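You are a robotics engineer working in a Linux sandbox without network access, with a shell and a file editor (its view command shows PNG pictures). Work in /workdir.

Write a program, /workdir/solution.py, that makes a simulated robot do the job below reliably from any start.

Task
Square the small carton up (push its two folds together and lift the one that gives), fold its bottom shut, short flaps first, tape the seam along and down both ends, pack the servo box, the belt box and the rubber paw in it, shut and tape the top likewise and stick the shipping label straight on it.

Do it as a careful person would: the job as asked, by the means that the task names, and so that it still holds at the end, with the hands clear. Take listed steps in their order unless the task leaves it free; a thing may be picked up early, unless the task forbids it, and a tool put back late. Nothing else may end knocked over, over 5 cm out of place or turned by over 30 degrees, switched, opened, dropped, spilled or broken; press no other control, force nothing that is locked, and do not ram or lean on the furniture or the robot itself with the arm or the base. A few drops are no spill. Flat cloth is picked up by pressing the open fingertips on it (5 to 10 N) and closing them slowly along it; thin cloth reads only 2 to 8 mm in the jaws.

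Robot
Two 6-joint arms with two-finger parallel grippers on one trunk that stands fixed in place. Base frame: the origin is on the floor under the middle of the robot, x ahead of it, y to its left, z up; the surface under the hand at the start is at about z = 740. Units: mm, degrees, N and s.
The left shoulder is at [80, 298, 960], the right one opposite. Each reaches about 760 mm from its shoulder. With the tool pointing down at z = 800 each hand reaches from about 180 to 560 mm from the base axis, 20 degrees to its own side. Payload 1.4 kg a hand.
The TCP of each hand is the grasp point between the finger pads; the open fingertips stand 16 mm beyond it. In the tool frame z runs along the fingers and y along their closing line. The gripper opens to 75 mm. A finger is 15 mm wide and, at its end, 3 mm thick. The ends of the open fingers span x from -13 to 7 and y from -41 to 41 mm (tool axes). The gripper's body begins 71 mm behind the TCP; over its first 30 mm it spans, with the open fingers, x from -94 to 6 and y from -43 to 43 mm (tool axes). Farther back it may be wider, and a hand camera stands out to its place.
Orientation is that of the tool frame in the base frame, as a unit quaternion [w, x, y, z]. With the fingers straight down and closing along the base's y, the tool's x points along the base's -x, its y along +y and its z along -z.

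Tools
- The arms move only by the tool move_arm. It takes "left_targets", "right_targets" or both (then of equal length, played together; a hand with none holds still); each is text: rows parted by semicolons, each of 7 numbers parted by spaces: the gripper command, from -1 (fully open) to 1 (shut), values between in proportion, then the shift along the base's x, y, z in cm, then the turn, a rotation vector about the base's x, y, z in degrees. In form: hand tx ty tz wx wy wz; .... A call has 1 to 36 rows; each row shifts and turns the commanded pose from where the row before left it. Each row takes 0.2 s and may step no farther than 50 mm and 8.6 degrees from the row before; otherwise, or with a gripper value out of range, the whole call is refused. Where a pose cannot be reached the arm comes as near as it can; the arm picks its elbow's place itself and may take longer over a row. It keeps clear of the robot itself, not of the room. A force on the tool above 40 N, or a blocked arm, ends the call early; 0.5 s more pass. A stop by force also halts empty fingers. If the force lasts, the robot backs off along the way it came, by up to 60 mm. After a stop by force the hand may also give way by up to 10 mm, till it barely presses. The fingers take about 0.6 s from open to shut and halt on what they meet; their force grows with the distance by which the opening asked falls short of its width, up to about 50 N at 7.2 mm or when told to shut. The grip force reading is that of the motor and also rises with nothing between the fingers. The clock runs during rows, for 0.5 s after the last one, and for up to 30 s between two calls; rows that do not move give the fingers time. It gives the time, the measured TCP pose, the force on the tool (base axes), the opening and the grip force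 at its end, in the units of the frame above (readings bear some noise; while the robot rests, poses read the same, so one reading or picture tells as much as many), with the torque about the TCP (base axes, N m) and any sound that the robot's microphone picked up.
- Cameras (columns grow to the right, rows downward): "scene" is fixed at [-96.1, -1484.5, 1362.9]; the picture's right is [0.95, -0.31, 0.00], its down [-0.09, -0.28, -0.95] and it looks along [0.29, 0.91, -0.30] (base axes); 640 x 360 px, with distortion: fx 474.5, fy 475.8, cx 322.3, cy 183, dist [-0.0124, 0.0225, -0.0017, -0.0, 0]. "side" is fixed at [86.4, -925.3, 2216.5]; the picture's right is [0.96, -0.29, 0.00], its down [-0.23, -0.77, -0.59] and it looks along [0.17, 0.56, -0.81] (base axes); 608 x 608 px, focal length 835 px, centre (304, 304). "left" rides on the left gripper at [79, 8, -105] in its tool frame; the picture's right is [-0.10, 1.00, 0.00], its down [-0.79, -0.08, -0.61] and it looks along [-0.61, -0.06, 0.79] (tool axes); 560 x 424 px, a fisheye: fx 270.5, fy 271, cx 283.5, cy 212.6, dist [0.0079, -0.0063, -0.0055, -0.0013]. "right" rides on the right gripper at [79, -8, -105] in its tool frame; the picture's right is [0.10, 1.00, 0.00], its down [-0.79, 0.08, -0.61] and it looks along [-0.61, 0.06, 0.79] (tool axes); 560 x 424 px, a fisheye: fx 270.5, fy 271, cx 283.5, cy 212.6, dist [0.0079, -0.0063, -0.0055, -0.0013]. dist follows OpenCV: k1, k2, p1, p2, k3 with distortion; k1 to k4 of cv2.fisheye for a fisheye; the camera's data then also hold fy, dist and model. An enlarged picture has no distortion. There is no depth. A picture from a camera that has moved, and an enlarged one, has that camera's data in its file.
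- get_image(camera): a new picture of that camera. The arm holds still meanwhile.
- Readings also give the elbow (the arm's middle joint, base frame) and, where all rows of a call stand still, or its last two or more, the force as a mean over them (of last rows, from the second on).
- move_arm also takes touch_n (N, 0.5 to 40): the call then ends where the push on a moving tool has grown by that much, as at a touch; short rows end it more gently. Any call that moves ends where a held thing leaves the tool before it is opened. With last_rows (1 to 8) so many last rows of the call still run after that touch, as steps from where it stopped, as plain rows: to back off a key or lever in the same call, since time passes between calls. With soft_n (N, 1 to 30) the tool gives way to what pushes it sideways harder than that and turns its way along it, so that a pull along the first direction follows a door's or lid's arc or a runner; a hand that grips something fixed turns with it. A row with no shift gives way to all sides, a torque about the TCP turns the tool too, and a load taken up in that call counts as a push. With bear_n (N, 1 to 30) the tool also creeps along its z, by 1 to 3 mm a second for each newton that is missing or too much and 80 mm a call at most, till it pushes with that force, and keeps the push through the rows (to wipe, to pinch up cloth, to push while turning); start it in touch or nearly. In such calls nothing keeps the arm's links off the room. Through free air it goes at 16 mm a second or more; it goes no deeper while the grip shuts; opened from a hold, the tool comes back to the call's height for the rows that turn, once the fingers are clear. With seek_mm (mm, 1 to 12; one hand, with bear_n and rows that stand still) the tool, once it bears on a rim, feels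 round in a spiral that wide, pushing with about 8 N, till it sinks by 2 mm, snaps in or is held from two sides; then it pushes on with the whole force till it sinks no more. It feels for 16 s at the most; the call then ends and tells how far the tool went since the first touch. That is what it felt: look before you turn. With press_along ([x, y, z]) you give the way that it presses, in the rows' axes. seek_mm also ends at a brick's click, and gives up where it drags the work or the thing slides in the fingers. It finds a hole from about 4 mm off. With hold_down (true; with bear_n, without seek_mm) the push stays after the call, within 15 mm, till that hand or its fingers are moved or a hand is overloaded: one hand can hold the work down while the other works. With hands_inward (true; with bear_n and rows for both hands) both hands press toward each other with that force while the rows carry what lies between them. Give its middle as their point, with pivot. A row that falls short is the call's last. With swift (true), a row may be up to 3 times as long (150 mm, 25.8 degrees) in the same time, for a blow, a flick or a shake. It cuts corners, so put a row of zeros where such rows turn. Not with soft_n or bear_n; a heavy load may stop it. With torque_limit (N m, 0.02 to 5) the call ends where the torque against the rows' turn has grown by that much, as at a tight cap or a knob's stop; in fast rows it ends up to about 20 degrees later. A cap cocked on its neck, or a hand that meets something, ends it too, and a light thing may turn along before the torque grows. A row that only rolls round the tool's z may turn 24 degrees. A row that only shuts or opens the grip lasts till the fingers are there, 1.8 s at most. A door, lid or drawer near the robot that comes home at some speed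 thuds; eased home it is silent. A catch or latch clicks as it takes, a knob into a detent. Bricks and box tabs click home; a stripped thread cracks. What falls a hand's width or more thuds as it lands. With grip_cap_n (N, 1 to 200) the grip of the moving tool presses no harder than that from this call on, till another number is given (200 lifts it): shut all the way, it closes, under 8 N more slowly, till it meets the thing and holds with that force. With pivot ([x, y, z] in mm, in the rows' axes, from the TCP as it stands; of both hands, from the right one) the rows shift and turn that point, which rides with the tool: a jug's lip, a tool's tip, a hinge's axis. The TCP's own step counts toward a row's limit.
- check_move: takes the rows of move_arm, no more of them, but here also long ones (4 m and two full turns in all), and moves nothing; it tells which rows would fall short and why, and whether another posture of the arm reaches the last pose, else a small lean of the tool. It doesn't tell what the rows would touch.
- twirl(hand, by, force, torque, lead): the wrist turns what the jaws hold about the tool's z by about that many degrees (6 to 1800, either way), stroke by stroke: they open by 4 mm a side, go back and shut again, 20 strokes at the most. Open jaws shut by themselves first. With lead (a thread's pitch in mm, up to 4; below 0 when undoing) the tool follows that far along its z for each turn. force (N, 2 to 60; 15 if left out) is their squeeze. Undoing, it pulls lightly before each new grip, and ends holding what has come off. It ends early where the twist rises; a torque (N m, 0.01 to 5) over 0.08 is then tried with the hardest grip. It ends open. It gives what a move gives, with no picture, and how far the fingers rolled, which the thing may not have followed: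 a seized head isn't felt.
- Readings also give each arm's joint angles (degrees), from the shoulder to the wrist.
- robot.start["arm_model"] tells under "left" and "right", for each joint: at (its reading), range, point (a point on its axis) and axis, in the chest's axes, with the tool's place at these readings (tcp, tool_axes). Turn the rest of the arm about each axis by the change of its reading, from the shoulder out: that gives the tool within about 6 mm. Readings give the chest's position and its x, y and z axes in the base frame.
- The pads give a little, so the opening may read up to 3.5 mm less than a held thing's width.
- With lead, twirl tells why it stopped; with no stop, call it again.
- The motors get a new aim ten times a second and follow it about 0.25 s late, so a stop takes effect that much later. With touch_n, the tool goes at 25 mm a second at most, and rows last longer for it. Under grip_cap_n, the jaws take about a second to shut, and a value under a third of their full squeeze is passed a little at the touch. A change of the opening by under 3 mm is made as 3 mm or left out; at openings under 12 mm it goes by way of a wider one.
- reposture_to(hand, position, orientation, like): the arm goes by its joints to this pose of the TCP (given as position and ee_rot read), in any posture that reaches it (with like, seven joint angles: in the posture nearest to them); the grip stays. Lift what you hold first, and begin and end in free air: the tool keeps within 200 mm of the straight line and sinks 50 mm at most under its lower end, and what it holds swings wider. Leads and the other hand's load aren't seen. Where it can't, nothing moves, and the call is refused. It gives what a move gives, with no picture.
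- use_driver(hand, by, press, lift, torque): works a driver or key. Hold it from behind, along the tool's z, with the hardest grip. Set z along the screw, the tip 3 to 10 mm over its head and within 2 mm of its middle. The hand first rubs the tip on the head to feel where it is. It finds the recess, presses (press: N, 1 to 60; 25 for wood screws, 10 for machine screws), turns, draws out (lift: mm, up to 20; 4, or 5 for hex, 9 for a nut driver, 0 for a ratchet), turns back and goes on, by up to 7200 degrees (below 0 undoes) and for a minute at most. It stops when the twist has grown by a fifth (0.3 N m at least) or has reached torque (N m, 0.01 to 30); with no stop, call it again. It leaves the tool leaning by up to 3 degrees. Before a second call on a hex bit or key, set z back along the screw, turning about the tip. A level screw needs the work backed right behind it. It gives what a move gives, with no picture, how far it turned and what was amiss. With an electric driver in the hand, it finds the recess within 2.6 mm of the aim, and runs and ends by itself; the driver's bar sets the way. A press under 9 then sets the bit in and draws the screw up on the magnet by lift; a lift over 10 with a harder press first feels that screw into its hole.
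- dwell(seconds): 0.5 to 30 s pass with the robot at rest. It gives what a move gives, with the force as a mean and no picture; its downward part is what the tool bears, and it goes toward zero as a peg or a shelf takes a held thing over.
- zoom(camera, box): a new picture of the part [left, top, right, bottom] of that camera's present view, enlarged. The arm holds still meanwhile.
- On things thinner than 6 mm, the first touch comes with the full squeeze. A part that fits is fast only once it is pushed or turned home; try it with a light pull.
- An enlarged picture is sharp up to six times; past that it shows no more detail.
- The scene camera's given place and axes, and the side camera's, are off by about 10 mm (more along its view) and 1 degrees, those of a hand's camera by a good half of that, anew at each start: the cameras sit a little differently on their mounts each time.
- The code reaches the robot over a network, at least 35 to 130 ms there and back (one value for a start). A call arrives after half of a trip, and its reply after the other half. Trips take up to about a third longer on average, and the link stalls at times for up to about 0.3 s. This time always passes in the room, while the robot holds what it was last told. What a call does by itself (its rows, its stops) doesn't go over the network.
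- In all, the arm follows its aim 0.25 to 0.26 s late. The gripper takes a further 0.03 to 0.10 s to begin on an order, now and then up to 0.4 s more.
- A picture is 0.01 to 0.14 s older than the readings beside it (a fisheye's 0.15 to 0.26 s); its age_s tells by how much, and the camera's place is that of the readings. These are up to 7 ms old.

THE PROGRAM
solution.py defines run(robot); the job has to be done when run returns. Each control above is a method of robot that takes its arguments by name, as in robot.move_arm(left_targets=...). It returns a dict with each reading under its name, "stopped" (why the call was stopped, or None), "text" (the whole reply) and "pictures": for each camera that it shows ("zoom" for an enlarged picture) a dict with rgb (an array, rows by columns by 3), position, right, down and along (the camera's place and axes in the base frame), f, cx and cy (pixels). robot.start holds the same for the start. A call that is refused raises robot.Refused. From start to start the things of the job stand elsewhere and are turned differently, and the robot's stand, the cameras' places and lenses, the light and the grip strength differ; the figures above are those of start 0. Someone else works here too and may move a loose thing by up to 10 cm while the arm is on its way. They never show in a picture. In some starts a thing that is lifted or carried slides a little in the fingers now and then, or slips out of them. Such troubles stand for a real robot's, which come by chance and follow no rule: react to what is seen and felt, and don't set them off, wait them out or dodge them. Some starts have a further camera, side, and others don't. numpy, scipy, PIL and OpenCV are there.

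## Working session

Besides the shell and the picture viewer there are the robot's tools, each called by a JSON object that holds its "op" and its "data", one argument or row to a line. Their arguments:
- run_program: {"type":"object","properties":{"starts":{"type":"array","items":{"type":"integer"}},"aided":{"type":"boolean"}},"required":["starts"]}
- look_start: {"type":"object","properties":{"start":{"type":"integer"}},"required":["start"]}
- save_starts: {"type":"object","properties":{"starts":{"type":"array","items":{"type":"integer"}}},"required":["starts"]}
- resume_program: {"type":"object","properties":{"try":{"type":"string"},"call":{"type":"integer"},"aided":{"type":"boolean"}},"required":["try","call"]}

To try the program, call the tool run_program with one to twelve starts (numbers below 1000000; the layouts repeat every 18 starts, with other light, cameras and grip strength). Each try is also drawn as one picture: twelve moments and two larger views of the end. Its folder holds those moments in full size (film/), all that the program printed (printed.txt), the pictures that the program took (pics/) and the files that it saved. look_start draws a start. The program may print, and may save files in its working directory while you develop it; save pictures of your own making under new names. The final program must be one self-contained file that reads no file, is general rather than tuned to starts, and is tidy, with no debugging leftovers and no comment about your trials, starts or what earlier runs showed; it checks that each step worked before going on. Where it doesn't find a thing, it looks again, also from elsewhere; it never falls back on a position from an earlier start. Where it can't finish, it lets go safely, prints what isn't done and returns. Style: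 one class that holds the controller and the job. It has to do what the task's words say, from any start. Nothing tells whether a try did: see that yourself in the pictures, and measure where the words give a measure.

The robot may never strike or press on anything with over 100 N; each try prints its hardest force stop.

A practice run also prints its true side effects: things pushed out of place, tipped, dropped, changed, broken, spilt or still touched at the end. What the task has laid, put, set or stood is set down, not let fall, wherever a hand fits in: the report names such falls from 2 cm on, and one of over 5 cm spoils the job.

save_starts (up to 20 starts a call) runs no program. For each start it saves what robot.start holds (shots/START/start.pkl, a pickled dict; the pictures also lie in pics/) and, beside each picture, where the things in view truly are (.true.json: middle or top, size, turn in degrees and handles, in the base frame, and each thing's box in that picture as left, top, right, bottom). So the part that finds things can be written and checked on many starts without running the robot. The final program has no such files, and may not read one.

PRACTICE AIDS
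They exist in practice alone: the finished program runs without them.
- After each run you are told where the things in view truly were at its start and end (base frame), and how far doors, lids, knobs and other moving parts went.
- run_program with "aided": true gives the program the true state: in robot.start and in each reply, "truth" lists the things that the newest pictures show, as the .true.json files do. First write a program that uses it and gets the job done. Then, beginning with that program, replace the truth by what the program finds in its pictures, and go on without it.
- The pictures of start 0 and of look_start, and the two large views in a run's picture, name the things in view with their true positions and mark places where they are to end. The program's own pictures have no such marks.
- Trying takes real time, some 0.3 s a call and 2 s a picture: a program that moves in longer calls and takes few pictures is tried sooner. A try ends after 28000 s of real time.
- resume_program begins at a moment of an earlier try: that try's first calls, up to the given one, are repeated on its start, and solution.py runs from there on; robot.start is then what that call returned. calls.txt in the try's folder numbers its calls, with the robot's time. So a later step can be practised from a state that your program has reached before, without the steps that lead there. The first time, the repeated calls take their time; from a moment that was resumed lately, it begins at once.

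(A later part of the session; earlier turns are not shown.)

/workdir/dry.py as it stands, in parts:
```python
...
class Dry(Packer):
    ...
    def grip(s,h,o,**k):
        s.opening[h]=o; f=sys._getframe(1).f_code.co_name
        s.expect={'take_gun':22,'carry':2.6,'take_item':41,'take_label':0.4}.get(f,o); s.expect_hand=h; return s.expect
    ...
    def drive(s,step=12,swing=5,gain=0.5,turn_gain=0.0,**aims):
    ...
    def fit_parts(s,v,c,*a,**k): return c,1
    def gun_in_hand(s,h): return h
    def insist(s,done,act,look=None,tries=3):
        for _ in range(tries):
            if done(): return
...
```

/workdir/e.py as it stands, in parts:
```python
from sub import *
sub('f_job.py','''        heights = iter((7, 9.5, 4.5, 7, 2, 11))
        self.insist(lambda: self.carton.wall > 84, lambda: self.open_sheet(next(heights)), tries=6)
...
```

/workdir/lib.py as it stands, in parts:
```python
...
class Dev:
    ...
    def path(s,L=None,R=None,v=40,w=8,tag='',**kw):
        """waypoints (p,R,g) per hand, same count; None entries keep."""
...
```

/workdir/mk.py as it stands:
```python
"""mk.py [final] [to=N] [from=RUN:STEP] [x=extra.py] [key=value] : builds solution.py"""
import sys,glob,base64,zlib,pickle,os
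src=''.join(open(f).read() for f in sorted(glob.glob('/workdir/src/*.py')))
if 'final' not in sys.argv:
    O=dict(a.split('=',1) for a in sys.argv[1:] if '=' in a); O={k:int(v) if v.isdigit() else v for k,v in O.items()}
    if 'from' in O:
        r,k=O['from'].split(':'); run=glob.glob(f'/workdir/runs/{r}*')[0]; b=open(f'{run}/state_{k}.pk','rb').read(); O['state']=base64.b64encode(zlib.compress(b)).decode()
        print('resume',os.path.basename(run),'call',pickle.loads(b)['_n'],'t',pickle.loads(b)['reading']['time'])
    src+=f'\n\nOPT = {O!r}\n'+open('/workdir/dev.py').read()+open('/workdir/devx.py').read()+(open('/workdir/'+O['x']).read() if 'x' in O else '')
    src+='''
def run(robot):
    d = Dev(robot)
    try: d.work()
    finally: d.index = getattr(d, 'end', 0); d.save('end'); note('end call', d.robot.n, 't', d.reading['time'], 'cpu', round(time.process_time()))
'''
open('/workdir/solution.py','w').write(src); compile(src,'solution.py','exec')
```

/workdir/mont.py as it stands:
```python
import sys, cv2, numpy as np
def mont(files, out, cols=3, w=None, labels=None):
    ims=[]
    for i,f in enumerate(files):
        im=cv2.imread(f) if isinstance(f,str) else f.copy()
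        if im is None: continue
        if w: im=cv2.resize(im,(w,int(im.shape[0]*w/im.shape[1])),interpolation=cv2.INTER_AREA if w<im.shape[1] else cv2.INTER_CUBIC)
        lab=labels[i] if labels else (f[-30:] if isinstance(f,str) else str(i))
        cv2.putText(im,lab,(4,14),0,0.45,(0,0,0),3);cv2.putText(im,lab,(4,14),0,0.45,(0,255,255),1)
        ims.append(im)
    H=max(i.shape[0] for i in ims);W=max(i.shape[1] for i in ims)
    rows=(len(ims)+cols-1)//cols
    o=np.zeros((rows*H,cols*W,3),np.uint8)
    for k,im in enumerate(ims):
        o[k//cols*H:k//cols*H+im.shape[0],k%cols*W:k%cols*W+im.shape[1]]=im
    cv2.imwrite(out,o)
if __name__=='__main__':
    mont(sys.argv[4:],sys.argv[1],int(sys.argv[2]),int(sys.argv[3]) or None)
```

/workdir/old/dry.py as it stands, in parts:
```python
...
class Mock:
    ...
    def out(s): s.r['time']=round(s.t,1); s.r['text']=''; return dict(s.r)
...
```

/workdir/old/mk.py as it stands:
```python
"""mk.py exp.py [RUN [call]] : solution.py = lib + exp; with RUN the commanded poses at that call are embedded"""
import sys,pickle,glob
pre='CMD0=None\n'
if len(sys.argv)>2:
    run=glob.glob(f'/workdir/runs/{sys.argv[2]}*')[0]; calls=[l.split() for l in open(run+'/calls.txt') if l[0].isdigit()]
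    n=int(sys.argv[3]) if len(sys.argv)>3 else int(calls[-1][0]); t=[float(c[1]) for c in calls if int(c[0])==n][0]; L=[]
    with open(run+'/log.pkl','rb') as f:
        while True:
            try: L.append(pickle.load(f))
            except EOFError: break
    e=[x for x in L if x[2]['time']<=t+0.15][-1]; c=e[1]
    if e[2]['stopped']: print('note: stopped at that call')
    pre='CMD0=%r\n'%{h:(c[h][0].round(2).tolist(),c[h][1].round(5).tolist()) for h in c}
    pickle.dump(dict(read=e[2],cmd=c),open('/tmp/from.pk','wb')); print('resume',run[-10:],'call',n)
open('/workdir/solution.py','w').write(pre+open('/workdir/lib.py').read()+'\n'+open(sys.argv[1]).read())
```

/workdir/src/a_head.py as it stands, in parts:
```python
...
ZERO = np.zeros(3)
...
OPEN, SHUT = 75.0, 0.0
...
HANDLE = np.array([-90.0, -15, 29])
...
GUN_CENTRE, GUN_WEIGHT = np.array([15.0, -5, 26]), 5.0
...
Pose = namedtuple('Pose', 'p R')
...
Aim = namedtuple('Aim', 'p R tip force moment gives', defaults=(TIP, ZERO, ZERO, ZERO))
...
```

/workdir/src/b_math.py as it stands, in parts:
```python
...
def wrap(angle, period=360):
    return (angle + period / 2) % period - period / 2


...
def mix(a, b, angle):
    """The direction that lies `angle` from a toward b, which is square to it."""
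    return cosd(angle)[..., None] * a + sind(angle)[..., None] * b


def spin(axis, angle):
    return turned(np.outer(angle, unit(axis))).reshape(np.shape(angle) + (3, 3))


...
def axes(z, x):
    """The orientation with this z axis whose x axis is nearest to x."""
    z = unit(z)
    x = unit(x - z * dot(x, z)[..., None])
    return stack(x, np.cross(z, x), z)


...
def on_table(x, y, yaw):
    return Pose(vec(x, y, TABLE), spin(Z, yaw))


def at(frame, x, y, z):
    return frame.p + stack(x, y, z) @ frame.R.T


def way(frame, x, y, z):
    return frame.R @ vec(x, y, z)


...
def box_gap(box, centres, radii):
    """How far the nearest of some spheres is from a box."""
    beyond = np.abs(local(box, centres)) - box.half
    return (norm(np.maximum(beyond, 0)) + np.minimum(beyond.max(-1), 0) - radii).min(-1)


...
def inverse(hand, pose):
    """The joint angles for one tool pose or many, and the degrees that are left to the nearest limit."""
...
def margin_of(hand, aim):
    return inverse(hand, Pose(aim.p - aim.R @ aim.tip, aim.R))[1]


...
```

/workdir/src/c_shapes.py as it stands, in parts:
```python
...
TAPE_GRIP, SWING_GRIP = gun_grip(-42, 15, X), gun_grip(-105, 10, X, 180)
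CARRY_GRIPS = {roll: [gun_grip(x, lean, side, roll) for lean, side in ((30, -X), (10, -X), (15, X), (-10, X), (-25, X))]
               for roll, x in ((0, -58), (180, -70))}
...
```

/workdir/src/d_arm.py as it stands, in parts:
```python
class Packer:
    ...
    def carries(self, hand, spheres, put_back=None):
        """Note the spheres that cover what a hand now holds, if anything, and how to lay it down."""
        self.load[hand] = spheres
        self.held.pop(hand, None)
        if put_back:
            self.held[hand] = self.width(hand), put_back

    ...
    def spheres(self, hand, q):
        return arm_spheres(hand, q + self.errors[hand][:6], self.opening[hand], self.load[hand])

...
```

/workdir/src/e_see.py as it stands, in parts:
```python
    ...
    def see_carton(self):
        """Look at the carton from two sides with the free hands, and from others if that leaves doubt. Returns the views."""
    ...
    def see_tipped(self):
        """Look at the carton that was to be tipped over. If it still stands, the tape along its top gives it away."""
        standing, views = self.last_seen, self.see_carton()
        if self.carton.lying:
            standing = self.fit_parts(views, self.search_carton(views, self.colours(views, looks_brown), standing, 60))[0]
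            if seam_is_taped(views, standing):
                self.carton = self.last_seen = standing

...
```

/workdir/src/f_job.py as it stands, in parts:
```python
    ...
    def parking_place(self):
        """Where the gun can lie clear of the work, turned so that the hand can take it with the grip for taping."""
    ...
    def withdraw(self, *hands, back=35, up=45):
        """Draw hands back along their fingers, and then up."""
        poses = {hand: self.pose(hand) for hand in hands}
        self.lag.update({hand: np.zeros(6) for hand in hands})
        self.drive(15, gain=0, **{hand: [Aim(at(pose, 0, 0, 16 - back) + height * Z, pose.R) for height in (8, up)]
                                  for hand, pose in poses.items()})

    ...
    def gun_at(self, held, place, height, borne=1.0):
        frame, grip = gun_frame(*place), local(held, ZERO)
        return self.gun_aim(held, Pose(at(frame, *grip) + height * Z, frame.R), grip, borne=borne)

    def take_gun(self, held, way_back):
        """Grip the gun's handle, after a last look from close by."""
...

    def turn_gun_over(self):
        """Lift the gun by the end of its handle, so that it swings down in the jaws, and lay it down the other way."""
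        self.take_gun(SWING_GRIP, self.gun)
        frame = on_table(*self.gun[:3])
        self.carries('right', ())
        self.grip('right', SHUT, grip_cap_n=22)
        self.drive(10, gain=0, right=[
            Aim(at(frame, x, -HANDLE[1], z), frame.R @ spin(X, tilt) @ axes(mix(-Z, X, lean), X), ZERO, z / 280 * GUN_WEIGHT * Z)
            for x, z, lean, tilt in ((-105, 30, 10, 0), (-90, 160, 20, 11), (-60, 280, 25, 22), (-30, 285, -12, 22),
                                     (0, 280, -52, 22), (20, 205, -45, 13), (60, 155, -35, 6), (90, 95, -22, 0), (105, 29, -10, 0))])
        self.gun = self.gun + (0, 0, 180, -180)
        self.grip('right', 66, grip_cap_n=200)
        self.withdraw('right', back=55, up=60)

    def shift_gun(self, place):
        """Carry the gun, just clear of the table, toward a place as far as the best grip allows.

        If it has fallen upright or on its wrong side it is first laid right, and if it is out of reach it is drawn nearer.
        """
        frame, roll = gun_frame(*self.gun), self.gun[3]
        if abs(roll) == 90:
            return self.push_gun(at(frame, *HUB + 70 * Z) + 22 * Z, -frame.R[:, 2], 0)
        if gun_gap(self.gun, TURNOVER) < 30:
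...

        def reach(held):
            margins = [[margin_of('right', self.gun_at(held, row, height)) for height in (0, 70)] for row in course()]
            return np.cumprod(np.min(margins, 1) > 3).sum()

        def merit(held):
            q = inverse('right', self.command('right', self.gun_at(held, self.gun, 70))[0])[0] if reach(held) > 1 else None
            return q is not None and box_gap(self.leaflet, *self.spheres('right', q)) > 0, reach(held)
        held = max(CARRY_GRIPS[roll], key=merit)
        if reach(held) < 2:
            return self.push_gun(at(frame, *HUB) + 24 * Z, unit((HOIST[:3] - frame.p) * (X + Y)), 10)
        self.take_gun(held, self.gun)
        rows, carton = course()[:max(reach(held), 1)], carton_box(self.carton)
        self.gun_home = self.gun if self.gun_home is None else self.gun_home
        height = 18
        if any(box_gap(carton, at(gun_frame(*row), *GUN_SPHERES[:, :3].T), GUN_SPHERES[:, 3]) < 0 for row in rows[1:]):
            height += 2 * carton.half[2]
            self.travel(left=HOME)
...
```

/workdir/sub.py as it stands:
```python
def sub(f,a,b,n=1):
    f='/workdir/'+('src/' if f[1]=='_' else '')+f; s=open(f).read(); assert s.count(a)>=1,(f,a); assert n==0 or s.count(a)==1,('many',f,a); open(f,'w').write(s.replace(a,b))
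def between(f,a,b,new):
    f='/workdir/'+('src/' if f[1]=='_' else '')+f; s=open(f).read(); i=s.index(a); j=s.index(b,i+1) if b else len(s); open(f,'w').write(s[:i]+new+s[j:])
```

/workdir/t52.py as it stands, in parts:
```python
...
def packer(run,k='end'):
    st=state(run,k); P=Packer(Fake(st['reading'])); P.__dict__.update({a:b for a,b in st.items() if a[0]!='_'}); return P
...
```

{"op": "run_program", "data": {
  "starts": [121,100],
  "aided": true
}}

```text
start 121: the program ran to its end; ended at 350 s after 139 calls; force stops 0; side effects: none; picture: runs/096_start121/film.png
truly, at the start (base frame, mm): small carton middle [450.0, -66.0, 742.0], turned -80.0 degrees; servo box middle [404.0, 185.0, 764.0], turned 78.0 degrees; small carton inside top [408.0, -73.0, 818.0], turned -80.0 degrees; belt box middle [338.0, 256.0, 761.0], turned 73.0 degrees; rubber paw middle [429.0, 286.0, 764.0], turned -105.0 degrees; shipping label middle [559.0, 215.0, 815.0], turned -64.0 degrees; small carton left bottom flap middle [363.0, -45.0, 748.0], turned to 0.0 degrees (shut 90.0, open 0.0); small carton front bottom flap middle [365.0, -81.0, 742.0], turned to 0.0 degrees (shut 90.0, open 0.0); small carton left wall middle [444.0, -31.0, 748.0], turned to 2.0 degrees (shut 90.0, open 0.0); shop rag middle [83.0, 772.0, 961.0], its own corners [[193.0, 658.0, 961.0], [199.0, 876.0, 961.0], [-21.0, 882.0, 961.0], [-27.0, 664.0, 961.0]], 100% lying open; small carton back bottom flap middle [391.0, -228.0, 751.0], turned to 0.0 degrees (shut 90.0, open 0.0); small carton right bottom flap middle [401.0, -262.0, 744.0], turned to -0.0 degrees (shut 90.0, open 0.0); small carton left top flap middle [525.0, -17.0, 748.0], turned to 0.0 degrees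 (shut 90.0, open 0.0); small carton back wall middle [476.0, -214.0, 751.0], turned to 178.0 degrees (shut 90.0, open 0.0); small carton front top flap middle [535.0, -51.0, 742.0], turned to 0.0 degrees (shut 90.0, open 0.0); top tool chest drawer middle [-100.0, 617.0, 872.0], slid to 0.0 (shut 0.0, open 375.0)
truly, at the end (base frame, mm): small carton middle [443.0, -71.0, 742.0], turned -75.0 degrees; servo box middle [404.0, 185.0, 764.0], turned 78.0 degrees; small carton inside top [402.0, -82.0, 818.0], turned -75.0 degrees; belt box middle [338.0, 256.0, 761.0], turned 73.0 degrees; rubber paw middle [429.0, 286.0, 764.0], turned -105.0 degrees; shipping label middle [559.0, 215.0, 815.0], turned -64.0 degrees; order board middle [381.0, 245.0, 744.0], turned 75.0 degrees; red tape gun middle [395.0, -574.0, 769.0], turned 28.0 degrees; label feeder middle [582.0, 226.0, 777.0], turned -64.0 degrees; teal t-shirt middle [639.0, 430.0, 772.0], its own corners (two of the hem, then the upper outer ends) [[554.0, 415.0, 742.0], [631.0, 434.0, 741.0], [687.0, 331.0, 741.0], [582.0, 503.0, 741.0]], the middle of its top edge [728.0, 402.0, 742.0], 20% lying open; small carton right bottom flap middle [412.0, -272.0, 744.0], turned to 0.0 degrees (shut 90.0, open 0.0); small carton back bottom flap middle [399.0, -239.0, 751.0], turned to 0.4 degrees (shut 90.0, open 0.0); small carton right wall middle [491.0, -250.0, 744.0], turned to 2.0 degrees (shut 90.0, open 0.0)
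truly, parts that move: small carton left bottom flap turns from 90 (shut) to 0 (open) degrees: 0 at the start, 0 to 0 on the way, 0 at the end; small carton front bottom flap turns from 90 (shut) to 0 (open) degrees: 0 at the start, 0 to 0 on the way, -0 at the end; small carton left wall turns from 90 (shut) to 0 (open) degrees: 2 at the start, 2 to 2 on the way, 2 at the end; small carton back bottom flap turns from 90 (shut) to 0 (open) degrees: 0 at the start, 0 to 0.4 on the way, 0.4 at the end; small carton right bottom flap turns from 90 (shut) to 0 (open) degrees: -0 at the start, -0 to 0.1 on the way, 0 at the end; small carton left top flap turns from 90 (shut) to 0 (open) degrees: 0 at the start, 0 to 0 on the way, 0 at the end; small carton back wall turns from 90 (shut) to 0 (open) degrees: 178 at the start, 178 to 178 on the way, 178 at the end; small carton front top flap turns from 90 (shut) to 0 (open) degrees: 0 at the start, 0 to 0 on the way, 0 at the end
The carton is packed, taped and labelled.

start 100: the program ran to its end; ended at 438 s after 183 calls; force stops 0; side effects: none; picture: runs/096_start100/film.png
truly, at the start (base frame, mm): small carton middle [418.0, -88.0, 742.0], turned -109.0 degrees; servo box middle [379.0, 203.0, 764.0], turned -173.0 degrees; small carton inside top [378.0, -75.0, 818.0], turned -109.0 degrees; belt box middle [332.0, 118.0, 761.0], turned -178.0 degrees; rubber paw middle [275.0, 194.0, 764.0], turned 4.0 degrees; shipping label middle [532.0, 199.0, 815.0], turned -113.0 degrees; small carton front bottom flap middle [336.0, -61.0, 742.0], turned to 0.0 degrees (shut 90.0, open 0.0); small carton left bottom flap middle [351.0, -29.0, 748.0], turned to 0.0 degrees (shut 90.0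, open 0.0); order board middle [329.0, 161.0, 744.0], turned -176.0 degrees; small carton left wall middle [430.0, -55.0, 748.0], turned to 2.0 degrees (shut 90.0, open 0.0); small carton back bottom flap middle [289.0, -203.0, 751.0], turned to 0.0 degrees (shut 90.0, open 0.0); small carton back wall middle [371.0, -230.0, 751.0], turned to 178.0 degrees (shut 90.0, open 0.0); small carton right bottom flap middle [281.0, -237.0, 744.0], turned to -0.0 degrees (shut 90.0, open 0.0); small carton right wall middle [360.0, -264.0, 744.0], turned to 2.0 degrees (shut 90.0, open 0.0); small carton left top flap middle [508.0, -81.0, 748.0], turned to 0.0 degrees (shut 90.0, open 0.0); small carton front top flap middle [500.0, -115.0, 742.0], turned to 0.0 degrees (shut 90.0, open 0.0)
truly, at the end (base frame, mm): servo box middle [379.0, 203.0, 764.0], turned -173.0 degrees; small carton inside top [375.0, -63.0, 818.0], turned -127.0 degrees; belt box middle [332.0, 118.0, 761.0], turned -178.0 degrees; rubber paw middle [275.0, 194.0, 764.0], turned 4.0 degrees; shipping label middle [532.0, 199.0, 815.0], turned -113.0 degrees; red tape gun middle [325.0, -608.0, 769.0], turned 23.0 degrees; order board middle [329.0, 161.0, 744.0], turned -176.0 degrees; teal t-shirt middle [589.0, 429.0, 772.0], its own corners (two of the hem, then the upper outer ends) [[504.0, 415.0, 742.0], [581.0, 433.0, 741.0], [637.0, 331.0, 741.0], [532.0, 503.0, 741.0]], the middle of its top edge [679.0, 402.0, 742.0], 20% lying open; label feeder middle [556.0, 189.0, 777.0], turned -113.0 degrees; small carton right top flap middle [363.0, -285.0, 744.0], turned to -0.0 degrees (shut 90.0, open 0.0); small carton back top flap middle [388.0, -260.0, 751.0], turned to 0.5 degrees (shut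 90.0, open 0.0); small carton left bottom flap middle [364.0, -10.0, 748.0], turned to 0.0 degrees (shut 90.0, open 0.0); small carton right wall middle [297.0, -236.0, 744.0], turned to 2.0 degrees (shut 90.0, open 0.0)
truly, parts that move: small carton front bottom flap turns from 90 (shut) to 0 (open) degrees: 0 at the start, 0 to 0 on the way, 0 at the end; small carton left bottom flap turns from 90 (shut) to 0 (open) degrees: 0 at the start, 0 to 0 on the way, 0 at the end; small carton left wall turns from 90 (shut) to 0 (open) degrees: 2 at the start, 2 to 2 on the way, 2 at the end; small carton back bottom flap turns from 90 (shut) to 0 (open) degrees: 0 at the start, 0 to 0 on the way, 0 at the end; small carton back wall turns from 90 (shut) to 0 (open) degrees: 178 at the start, 178 to 178 on the way, 178 at the end; small carton right bottom flap turns from 90 (shut) to 0 (open) degrees: -0 at the start, -0 to -0 on the way, 0 at the end; small carton right wall turns from 90 (shut) to 0 (open) degrees: 2 at the start, 2 to 2 on the way, 2 at the end; small carton left top flap turns from 90 (shut) to 0 (open) degrees: 0 at the start, 0 to 0 on the way, 0 at the end
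The carton is packed, taped and labelled.
```

```bash
cd /workdir; for r in 096_start121 096_start100; do echo "#### $r"; grep -v "^ *File\|^Traceback" runs/$r/notes.txt | grep -v " flip wall" | cut -c1-200 | tail -n +6 | head -44; grep -n "flip\|turn_gun\|FAILED" runs/$r/moves.txt | cut -c1-150; done;  python3 mont.py v/a.png 4 440 runs/096_start100/*_{flip,tumbled,turned}.jpg runs/096_start121/*_{flip,tumbled,turned}.jpg
```

```text
#### 096_start121
50   gun True 420 -470 11 0 ([459.0, -442.0, 769.0], 14.0, 0)
59 lay 430 -440 -113 0
64   gun True 424 -442 -112 0 ([460.0, -420.0, 769.0], -109.0, 0)
67   gun True 425 -442 -112 0 ([460.0, -420.0, 769.0], -109.0, 0)
89   gun True 426 -425 67 180 ([461.0, -402.0, 768.0], 70.0, 176)
90 tumbled wall 2 b 0 0 0 0 t 0 0 0 0 [449.0, -70.0, 746.0] -78.0 2
92   gun True 426 -433 66 180 ([461.0, -402.0, 768.0], 70.0, 176)
101 lay 430 -440 -113 180
106   gun True 430 -443 -114 180 ([465.0, -416.0, 769.0], -110.0, 180)
106 turn over 430 -443 -114 180
109   gun True 429 -443 -114 180 ([465.0, -416.0, 769.0], -110.0, 180)
123 turned wall 2 b 0 0 0 0 t 0 0 0 0 [443.0, -72.0, 742.0] -75.0 0
125   gun True 441 -452 63 0 ([475.0, -426.0, 769.0], 66.0, 0)
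127   gun True 439 -458 63 0 ([475.0, -426.0, 769.0], 66.0, 0)
134 lay 350 -600 25 0
139   gun True 352 -597 25 0 ([395.0, -574.0, 769.0], 28.0, 0)
end call 139 t 350.1 cpu 59
15:76 flip | r at 430 -374 1001 miss 3 -7 19 lag -2 -0 -8 -0 1 0 F 0 0 -5 w 22.1 
16:78 flip | r at 399 -434 1008 miss 13 -3 12 lag -2 -0 -8 -0 1 0 F -3 4 -7 w 22.1 
17:80 flip | r at 411 -450 961 miss -8 -5 -16 lag -2 -0 -8 -0 1 0 F -0 -1 3 w 21.8 
18:82 flip | r at 390 -483 897 miss -1 -8 -2 lag -2 -0 -8 -0 1 0 F -1 2 -1 w 21.8 
19:84 flip | r at 371 -526 768 miss 1 -8 1 lag -2 -0 -8 -0 1 0 F 1 -1 3 w 22.1 
35:120 turn_gun_over | r at 411 -552 784 miss -11 7 -15 lag -5 -1 -9 -0 1 0 F 1 -0 9 w 22.1 
#### 096_start100
50   gun True 455 -438 18 0 ([438.0, -453.0, 769.0], 16.0, 0)
59 lay 430 -440 -113 0
64   gun True 425 -443 -112 0 ([406.0, -462.0, 769.0], -115.0, 0)
67   gun True 424 -444 -112 0 ([406.0, -462.0, 769.0], -115.0, 0)
91   gun True 422 -433 66 180 ([406.0, -451.0, 767.0], 65.0, 176)
92 tumbled wall 2 b 0 0 0 0 t 0 0 0 0 [418.0, -88.0, 742.0] -109.0 0
94   gun True 421 -439 68 180 ([406.0, -451.0, 767.0], 65.0, 176)
101 lay 421 -439 68 180
106   gun True 419 -436 66 180 ([404.0, -453.0, 767.0], 65.0, 176)
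108   gun True 419 -441 67 180 ([404.0, -453.0, 767.0], 65.0, 176)
115 lay 419 -441 67 180
120   gun True 416 -435 65 180 ([401.0, -452.0, 767.0], 65.0, 176)
122   gun True 417 -440 67 180 ([401.0, -452.0, 767.0], 65.0, 176)
129 lay 417 -440 67 180
134   gun True 413 -435 66 180 ([399.0, -453.0, 767.0], 65.0, 176)
136   gun True 413 -440 66 180 ([399.0, -453.0, 767.0], 65.0, 176)
145 lay 430 -440 -113 180
150   gun True 429 -439 -113 180 ([410.0, -457.0, 767.0], -116.0, 176)
150 turn over 429 -439 -113 180
153   gun True 428 -442 -114 180 ([410.0, -457.0, 767.0], -116.0, 176)
166 turned wall 2 b 0 0 0 0 t 0 0 0 0 [418.0, -88.0, 742.0] -109.0 0
168   gun True 438 -442 64 0 ([420.0, -458.0, 769.0], 62.0, 0)
170   gun True 439 -446 64 0 ([420.0, -458.0, 769.0], 62.0, 0)
178 lay 350 -600 25 0
183   gun True 350 -597 25 0 ([325.0, -608.0, 769.0], 23.0, 0)
end call 183 t 438.2 cpu 79
17:78 flip | r at 427 -375 999 miss 6 -7 21 lag -4 0 -11 -0 1 -0 F 1 0 -6 w 21.8 
18:80 flip | r at 397 -437 1005 miss 14 -1 15 lag -4 0 -11 -0 1 -0 F -1 2 -6 w 21.1 
19:82 flip | r at 407 -453 955 miss -4 -4 -10 lag -4 0 -11 -0 1 -0 F -0 -1 2 w 21.8 
20:84 flip | r at 387 -487 894 miss 1 -7 1 lag -4 0 -11 -0 1 -0 F -1 1 -1 w 21.8 
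21:86 flip | r at 370 -531 777 miss 1 -4 -8 lag -4 0 -11 -0 1 -0 F -2 0 9 w 21.8 
60:163 turn_gun_over | r at 408 -546 782 miss -9 2 -13 lag -4 -2 -5 -0 1 -0 F -1 -0 7 w 21.8 
```

View /workdir/v/a.png

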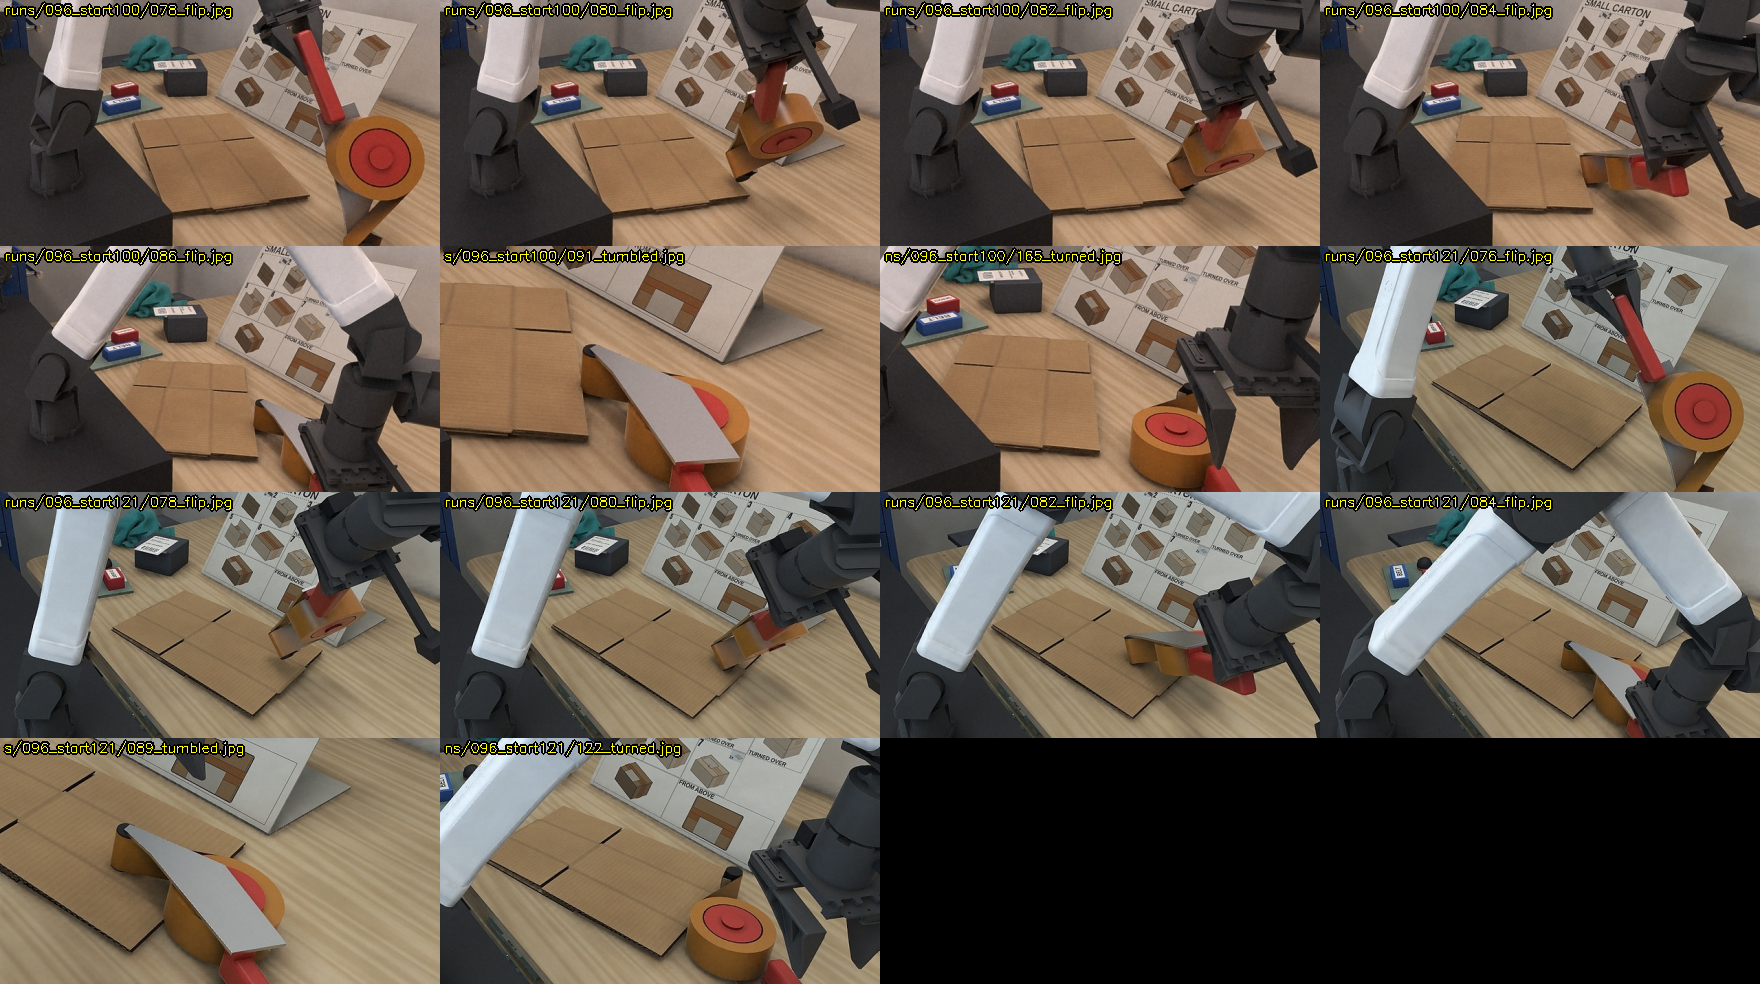

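```bash
cd /workdir && python3 - <<'EOF'
from sub import *
between('f_job.py','    def turn_gun_over(self):','    def shift_gun(self','''    def turn_gun_over(self):
        """Lift the gun by the end of its handle, so that it swings down in the jaws, and lay it down the other way."""
        def aim(x, z, lean, tilt):
            R = frame.R @ spin(X, tilt) @ axes(mix(-Z, X, lean), X)
            return Aim(at(frame, x, -HANDLE[1], z), R, ZERO, z / 280 * GUN_WEIGHT * Z)
        self.take_gun(SWING_GRIP, self.gun)
        frame = on_table(*self.gun[:3])
        self.carries('right', ())
        self.grip('right', SHUT, grip_cap_n=22)
        self.drive(10, gain=0, right=[aim(*stage) for stage in (
            (-105, 30, 10, 0), (-90, 160, 20, 11), (-60, 280, 25, 22), (-30, 285, -12, 22), (0, 280, -52, 22),
            (20, 205, -45, 13), (60, 155, -35, 6), (90, 95, -22, 0), (105, 32, -10, 0))])
        self.gun = self.gun + (0, 0, 180, -180)
        self.grip('right', 66, grip_cap_n=200)
        self.withdraw('right', back=55, up=60)

''')
between('f_job.py','        def reach(held):','        if reach(held) < 2:','''        def reach(held):
            margins = [[margin_of('right', self.gun_at(held, row, height)) for height in (0, 70)] for row in course()]
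            return np.cumprod(np.min(margins, 1) > 3).sum()

        def clears_leaflet(held):
            aim = self.gun_at(held, self.gun, 70)
            return box_gap(self.leaflet, *self.spheres('right', inverse('right', Pose(aim.p - aim.R @ aim.tip, aim.R))[0])) > 0
        held = max(CARRY_GRIPS[roll], key=lambda held: (reach(held) > 1 and clears_leaflet(held), reach(held)))
''')
sub('dry.py',"    def gun_in_hand(s,h): return h\n","    def gun_in_hand(s,h): return h\n    def see_tipped(s): s.see_carton()\n")
EOF
awk 'length>130' src/*.py; python3 dry.py 425 -70 | tail -22
cat > t58.py <<'EOF'
"""does the leaflet test change the grip chosen in ordinary runs?"""
from t52 import *
for d in sorted(glob.glob('runs/08[679]*')):
    r=os.path.basename(d); out=[]
    for k in ('1','18'):
        if not os.path.exists(f'{d}/state_{k}.pk'): continue
        P=packer(r,k); goal=P.parking_place() if k=='1' else P.gun_home
        course=np.linspace(P.gun,np.r_[goal[:2],P.gun[2]+wrap(goal[2]-P.gun[2]),0],9)
        def reach(h): return np.cumprod(np.min([[margin_of('right',P.gun_at(h,row,z)) for z in (0,70)] for row in course],1)>3).sum()
        def gap(h):
            a=P.gun_at(h,P.gun,70); return box_gap(P.leaflet,*P.spheres('right',inverse('right',Pose(a.p-a.R@a.tip,a.R))[0]))
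        G=CARRY_GRIPS[0]; a=max(range(5),key=lambda i:reach(G[i])); b=max(range(5),key=lambda i:(reach(G[i])>1 and gap(G[i])>0,reach(G[i])))
        out.append(f'{a}/{b} gap {gap(G[a]):.0f} reach {reach(G[a])}')
    print(r,*out,sep=' | ')
EOF
python3 t58.py
```

```text
1 lay the tape gun ready 9 calls 22 s 2 pics 
2 lay the flat carton out 8 calls 28 s 2 pics 
3 square the carton up 18 calls 45 s 3 pics 
4 stand it on its top 22 calls 51 s 4 pics rlean -4
5 turn the carton to shut its bottom 8 calls 21 s 2 pics rlean -4
6 fold the short flaps of the bottom 62 calls 131 s 6 pics rlean -14
7 fold the long flaps of the bottom 33 calls 66 s 4 pics 
8 tape the bottom 69 calls 145 s 8 pics 
9 tip the carton over 33 calls 65 s 4 pics rlean -6
10 stand it on its bottom 8 calls 23 s 2 pics 
11 turn it for packing 8 calls 16 s 2 pics 
12 pack the servo box, the belt box and the rubber paw 56 calls 135 s 16 pics llean -6
13 turn the carton to shut its top 8 calls 18 s 2 pics 
14 fold the short flaps of the top 61 calls 130 s 6 pics rlean -4
15 fold the long flaps of the top 32 calls 63 s 4 pics 
16 tape the top 69 calls 146 s 8 pics 
17 stick the label on 46 calls 122 s 6 pics arms 3
18 put the tape gun back 9 calls 24 s 2 pics 
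[425. -70.] 4:rlean -4 | 5:rlean -4 | 6:rlean -14 | 9:rlean -6 | 12:llean -6 | 14:rlean -4 | 17:arms 3
086_start100 | 0/0 gap 251 reach 9 | 0/0 gap 430 reach 9
086_start74 | 0/0 gap 266 reach 9 | 0/0 gap 378 reach 9
086_start80 | 0/0 gap 307 reach 9 | 0/0 gap 426 reach 9
086_start85 | 0/0 gap 341 reach 9 | 0/0 gap 441 reach 9
086_start86 | 0/0 gap 318 reach 9 | 0/0 gap 523 reach 9
086_start93 | 0/0 gap 263 reach 9 | 0/0 gap 413 reach 9
086_start97 | 0/0 gap 261 reach 9 | 0/0 gap 450 reach 9
086_start99 | 0/0 gap 267 reach 9 | 0/0 gap 411 reach 9
087_start101 | 0/0 gap 276 reach 9 | 0/0 gap 259 reach 9
087_start102 | 0/0 gap 277 reach 9
087_start103 | 0/0 gap 344 reach 9 | 0/0 gap 458 reach 9
087_start69 | 0/0 gap 297 reach 9 | 0/0 gap 416 reach 9
087_start85 | 0/0 gap 338 reach 9 | 0/0 gap 440 reach 9
087_start86 | 0/0 gap 326 reach 9 | 0/0 gap 544 reach 9
087_start87 | 0/0 gap 293 reach 9 | 0/0 gap 468 reach 9
087_start93 | 0/0 gap 268 reach 9 | 0/0 gap 420 reach 9
089_start102 | 0/0 gap 269 reach 9 | 0/0 gap 446 reach 9
089_start106 | 0/0 gap 297 reach 9 | 0/0 gap 357 reach 9
089_start107 | 0/0 gap 284 reach 9 | 0/0 gap 429 reach 9
089_start108 | 0/0 gap 369 reach 9 | 0/0 gap 471 reach 9
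089_start109 | 0/0 gap 250 reach 9 | 0/0 gap 404 reach 9
089_start110 | 0/0 gap 263 reach 9 | 0/0 gap 376 reach 9
089_start112 | 0/0 gap 221 reach 9 | 0/0 gap 403 reach 9
089_start113 | 0/0 gap 297 reach 9 | 0/0 gap 456 reach 9
089_start114 | 0/0 gap 252 reach 9 | 0/0 gap 386 reach 9
089_start115 | 0/0 gap 261 reach 9 | 0/0 gap 453 reach 9
```

```bash
cd /workdir && cp -r src old/src_097 && python3 mk.py
```

```text
(no output)
```

{"op": "run_program", "data": {
  "starts": [130,131,132,133,134,135,136,137,138,139],
  "aided": true
}}

```text
start 130: the program ran to its end; ended at 1988 s after 900 calls; force stops 0; side effects: none; picture: runs/097_start130/film.png
truly, at the start (base frame, mm): small carton middle [509.0, 43.0, 742.0], turned -93.0 degrees; servo box middle [435.0, 254.0, 764.0], turned 94.0 degrees; small carton inside top [467.0, 45.0, 818.0], turned -93.0 degrees; belt box middle [352.0, 304.0, 761.0], turned 89.0 degrees; rubber paw middle [431.0, 357.0, 764.0], turned -89.0 degrees; shipping label middle [585.0, 303.0, 815.0], turned -91.0 degrees; small carton front bottom flap middle [423.0, 48.0, 742.0], turned to 0.0 degrees (shut 90.0, open 0.0); small carton back bottom flap middle [415.0, -102.0, 751.0], turned to 0.0 degrees (shut 90.0, open 0.0); small carton left bottom flap middle [429.0, 83.0, 748.0], turned to 0.0 degrees (shut 90.0, open 0.0); small carton right bottom flap middle [418.0, -137.0, 744.0], turned to -0.0 degrees (shut 90.0, open 0.0); top tool chest drawer middle [-50.0, 717.0, 872.0], slid to 0.0 (shut 0.0, open 375.0); small carton left wall middle [511.0, 78.0, 748.0], turned to 2.0 degrees (shut 90.0, open 0.0); small carton back wall middle [502.0, -106.0, 751.0], turned to 178.0 degrees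 (shut 90.0, open 0.0); small carton right wall middle [500.0, -142.0, 744.0], turned to 2.0 degrees (shut 90.0, open 0.0); shop rag middle [133.0, 872.0, 961.0], its own corners [[244.0, 758.0, 961.0], [249.0, 976.0, 961.0], [29.0, 982.0, 961.0], [24.0, 764.0, 961.0]], 100% lying open; second tool chest drawer middle [-50.0, 717.0, 779.0], slid to 0.0 (shut 0.0, open 375.0)
truly, at the end (base frame, mm): small carton middle [482.0, 11.0, 790.0], turned -43.0 degrees; servo box middle [413.0, -69.0, 759.0], turned -40.0 degrees; small carton inside top [430.0, -46.0, 748.0], turned -43.0 degrees; belt box middle [454.0, -23.0, 760.0], turned -43.0 degrees; rubber paw middle [413.0, -65.0, 792.0], turned -73.0 degrees; shipping label middle [416.0, -71.0, 840.0], turned -131.0 degrees; small carton back top flap middle [409.0, -79.0, 838.0], turned to 90.3 degrees (shut 90.0, open 0.0); small carton left top flap middle [379.0, 3.0, 828.0], turned to 99.1 degrees (shut 90.0, open 0.0); small carton front top flap middle [456.0, -18.0, 838.0], turned to 90.4 degrees (shut 90.0, open 0.0); small carton back wall middle [383.0, -107.0, 790.0], turned to 92.6 degrees (shut 90.0, open 0.0); small carton right top flap middle [486.0, -99.0, 828.0], turned to 98.5 degrees (shut 90.0, open 0.0); small carton left wall middle [350.0, 27.0, 790.0], turned to 87.4 degrees (shut 90.0, open 0.0); red tape gun middle [540.0, -361.0, 769.0], turned 10.0 degrees; small carton back bottom flap middle [409.0, -79.0, 742.0], turned to 90.0 degrees (shut 90.0, open 0.0); small carton left bottom flap middle [379.0, 3.0, 745.0], turned to 89.7 degrees (shut 90.0, open 0.0); small carton right wall middle [515.0, -124.0, 790.0], turned to 87.4 degrees (shut 90.0, open 0.0)
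truly, parts that move: small carton front bottom flap turns from 90 (shut) to 0 (open) degrees: 0 at the start, -19.6 to 90.6 on the way, 90 at the end; small carton back bottom flap turns from 90 (shut) to 0 (open) degrees: 0 at the start, -14 to 90.6 on the way, 90 at the end; small carton left bottom flap turns from 90 (shut) to 0 (open) degrees: 0 at the start, 0 to 169.1 on the way, 89.7 at the end; small carton right bottom flap turns from 90 (shut) to 0 (open) degrees: -0 at the start, -1.4 to 169.5 on the way, 89.7 at the end; top tool chest drawer slides from 0 (shut) to 375 (open) mm: 0 at the start, 0 to 0 on the way, 0 at the end; small carton left wall turns from 90 (shut) to 0 (open) degrees: 2 at the start, 2 to 135 on the way, 87.4 at the end; small carton back wall turns from 90 (shut) to 0 (open) degrees: 178 at the start, 45 to 178 on the way, 92.6 at the end; small carton right wall turns from 90 (shut) to 0 (open) degrees: 2 at the start, 2 to 135 on the way, 87.4 at the end
Trouble: a move ended early: right hand out of reach, approached as far as the arm can: row 1 (row 1: the arm can't take that pose from this posture; short by 0.0 mm and 4.0.
Trouble: a move ended early: right hand out of reach, approached as far as the arm can: row 30 (row 30: joint 4 at its end (1 is at the shoulder); short by 4.0 mm and 4.0.
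while letting go: a move ended early: right hand out of reach, approached as far as the arm can: row 1 (row 1: joint 4 at its end (1 is at the shoulder); short by 4.0 mm and 3.0
while letting go: a move ended early: right hand out of reach, approached as far as the arm can: row 1 (row 1: joint 4 at its end (1 is at the shoulder); short by 6.0 mm and 3.0
Trouble: a move ended early: right hand out of reach, approached as far as the arm can: row 1 (row 1: the arm can't take that pose from this posture; short by 0.0 mm and 4.0.
Trouble: a move ended early: right hand out of reach, approached as far as the arm can: row 32 (row 32: joint 4 at its end (1 is at the shoulder); short by 3.0 mm and 3.0.
while letting go: a move ended early: right hand out of reach, approached as far as the arm can: row 1 (row 1: joint 4 at its end (1 is at the shoulder); short by 4.0 mm and 3.0
while letting go: a move ended early: right hand out of reach, approached as far as the arm can: row 1 (row 1: joint 4 at its end (1 is at the shoulder); short by 3.0 mm and 3.0
The carton is packed, taped and labelled.

start 131: the program ran to its end; ended at 1824 s after 815 calls; force stops 0; side effects: none; picture: runs/097_start131/film.png
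truly, at the start (base frame, mm): small carton middle [440.0, -31.0, 742.0], turned -99.0 degrees; servo box middle [340.0, 317.0, 764.0], turned -87.0 degrees; small carton inside top [399.0, -24.0, 818.0], turned -99.0 degrees; belt box middle [422.0, 265.0, 761.0], turned -92.0 degrees; rubber paw middle [342.0, 213.0, 764.0], turned 90.0 degrees; shipping label middle [536.0, 204.0, 815.0], turned -105.0 degrees; order board middle [378.0, 265.0, 744.0], turned -90.0 degrees; small carton back bottom flap middle [330.0, -165.0, 751.0], turned to 0.0 degrees (shut 90.0, open 0.0); small carton front bottom flap middle [355.0, -17.0, 742.0], turned to 0.0 degrees (shut 90.0, open 0.0); small carton left bottom flap middle [365.0, 17.0, 748.0], turned to 0.0 degrees (shut 90.0, open 0.0); small carton right bottom flap middle [328.0, -200.0, 744.0], turned to -0.0 degrees (shut 90.0, open 0.0); label feeder middle [561.0, 197.0, 777.0], turned -105.0 degrees; small carton back wall middle [415.0, -179.0, 751.0], turned to 178.0 degrees (shut 90.0, open 0.0); small carton left wall middle [446.0, 4.0, 748.0], turned to 2.0 degrees (shut 90.0, open 0.0); small carton right wall middle [410.0, -214.0, 744.0], turned to 2.0 degrees (shut 90.0, open 0.0); small carton back top flap middle [501.0, -193.0, 751.0], turned to 0.0 degrees (shut 90.0, open 0.0)
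truly, at the end (base frame, mm): small carton middle [493.0, -3.0, 790.0], turned -43.0 degrees; servo box middle [441.0, -98.0, 762.0], turned -40.0 degrees; small carton inside top [441.0, -59.0, 748.0], turned -43.0 degrees; belt box middle [466.0, -34.0, 760.0], turned -43.0 degrees; rubber paw middle [431.0, -81.0, 793.0], turned 160.0 degrees; shipping label middle [425.0, -81.0, 840.0], turned -134.0 degrees; small carton left top flap middle [390.0, -10.0, 828.0], turned to 98.7 degrees (shut 90.0, open 0.0); small carton front top flap middle [467.0, -31.0, 838.0], turned to 90.4 degrees (shut 90.0, open 0.0); small carton back top flap middle [420.0, -92.0, 838.0], turned to 90.3 degrees (shut 90.0, open 0.0); small carton right top flap middle [497.0, -113.0, 829.0], turned to 98.0 degrees (shut 90.0, open 0.0); small carton left wall middle [362.0, 15.0, 790.0], turned to 87.4 degrees (shut 90.0, open 0.0); small carton back wall middle [394.0, -120.0, 790.0], turned to 92.6 degrees (shut 90.0, open 0.0); small carton left bottom flap middle [391.0, -10.0, 745.0], turned to 89.7 degrees (shut 90.0, open 0.0); red tape gun middle [464.0, -421.0, 769.0], turned -13.0 degrees; small carton front bottom flap middle [467.0, -31.0, 742.0], turned to 90.0 degrees (shut 90.0, open 0.0); small carton right wall middle [525.0, -137.0, 790.0], turned to 87.4 degrees (shut 90.0, open 0.0)
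truly, parts that move: small carton back bottom flap turns from 90 (shut) to 0 (open) degrees: 0 at the start, -14.1 to 90.6 on the way, 90 at the end; small carton front bottom flap turns from 90 (shut) to 0 (open) degrees: 0 at the start, -19.7 to 90.6 on the way, 90 at the end; small carton left bottom flap turns from 90 (shut) to 0 (open) degrees: 0 at the start, 0 to 169.2 on the way, 89.7 at the end; small carton right bottom flap turns from 90 (shut) to 0 (open) degrees: -0 at the start, -2.3 to 170.7 on the way, 89.7 at the end; small carton back wall turns from 90 (shut) to 0 (open) degrees: 178 at the start, 45 to 178 on the way, 92.6 at the end; small carton left wall turns from 90 (shut) to 0 (open) degrees: 2 at the start, 2 to 135 on the way, 87.4 at the end; small carton right wall turns from 90 (shut) to 0 (open) degrees: 2 at the start, 2 to 135 on the way, 87.4 at the end; small carton back top flap turns from 90 (shut) to 0 (open) degrees: 0 at the start, -18.3 to 90.6 on the way, 90.3 at the end
The carton is packed, taped and labelled.

start 132: the program ran to its end; ended at 1823 s after 822 calls; force stops 0; side effects: none; picture: runs/097_start132/film.png
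truly, at the start (base frame, mm): servo box middle [397.0, 209.0, 764.0], turned 69.0 degrees; small carton inside top [439.0, -53.0, 818.0], turned -98.0 degrees; belt box middle [343.0, 290.0, 761.0], turned 64.0 degrees; rubber paw middle [437.0, 305.0, 764.0], turned -114.0 degrees; shipping label middle [577.0, 178.0, 815.0], turned -95.0 degrees; order board middle [383.0, 272.0, 744.0], turned 66.0 degrees; small carton front bottom flap middle [396.0, -47.0, 742.0], turned to 0.0 degrees (shut 90.0, open 0.0); small carton left bottom flap middle [404.0, -13.0, 748.0], turned to 0.0 degrees (shut 90.0, open 0.0); small carton back bottom flap middle [375.0, -196.0, 751.0], turned to 0.0 degrees (shut 90.0, open 0.0); small carton left wall middle [486.0, -24.0, 748.0], turned to 2.0 degrees (shut 90.0, open 0.0); small carton right bottom flap middle [374.0, -231.0, 744.0], turned to -0.0 degrees (shut 90.0, open 0.0); small carton back wall middle [461.0, -207.0, 751.0], turned to 178.0 degrees (shut 90.0, open 0.0); label feeder middle [603.0, 176.0, 777.0], turned -95.0 degrees; small carton right wall middle [456.0, -242.0, 744.0], turned to 2.0 degrees (shut 90.0, open 0.0); small carton left top flap middle [567.0, -35.0, 748.0], turned to 0.0 degrees (shut 90.0, open 0.0); small carton front top flap middle [567.0, -70.0, 742.0], turned to 0.0 degrees (shut 90.0, open 0.0)
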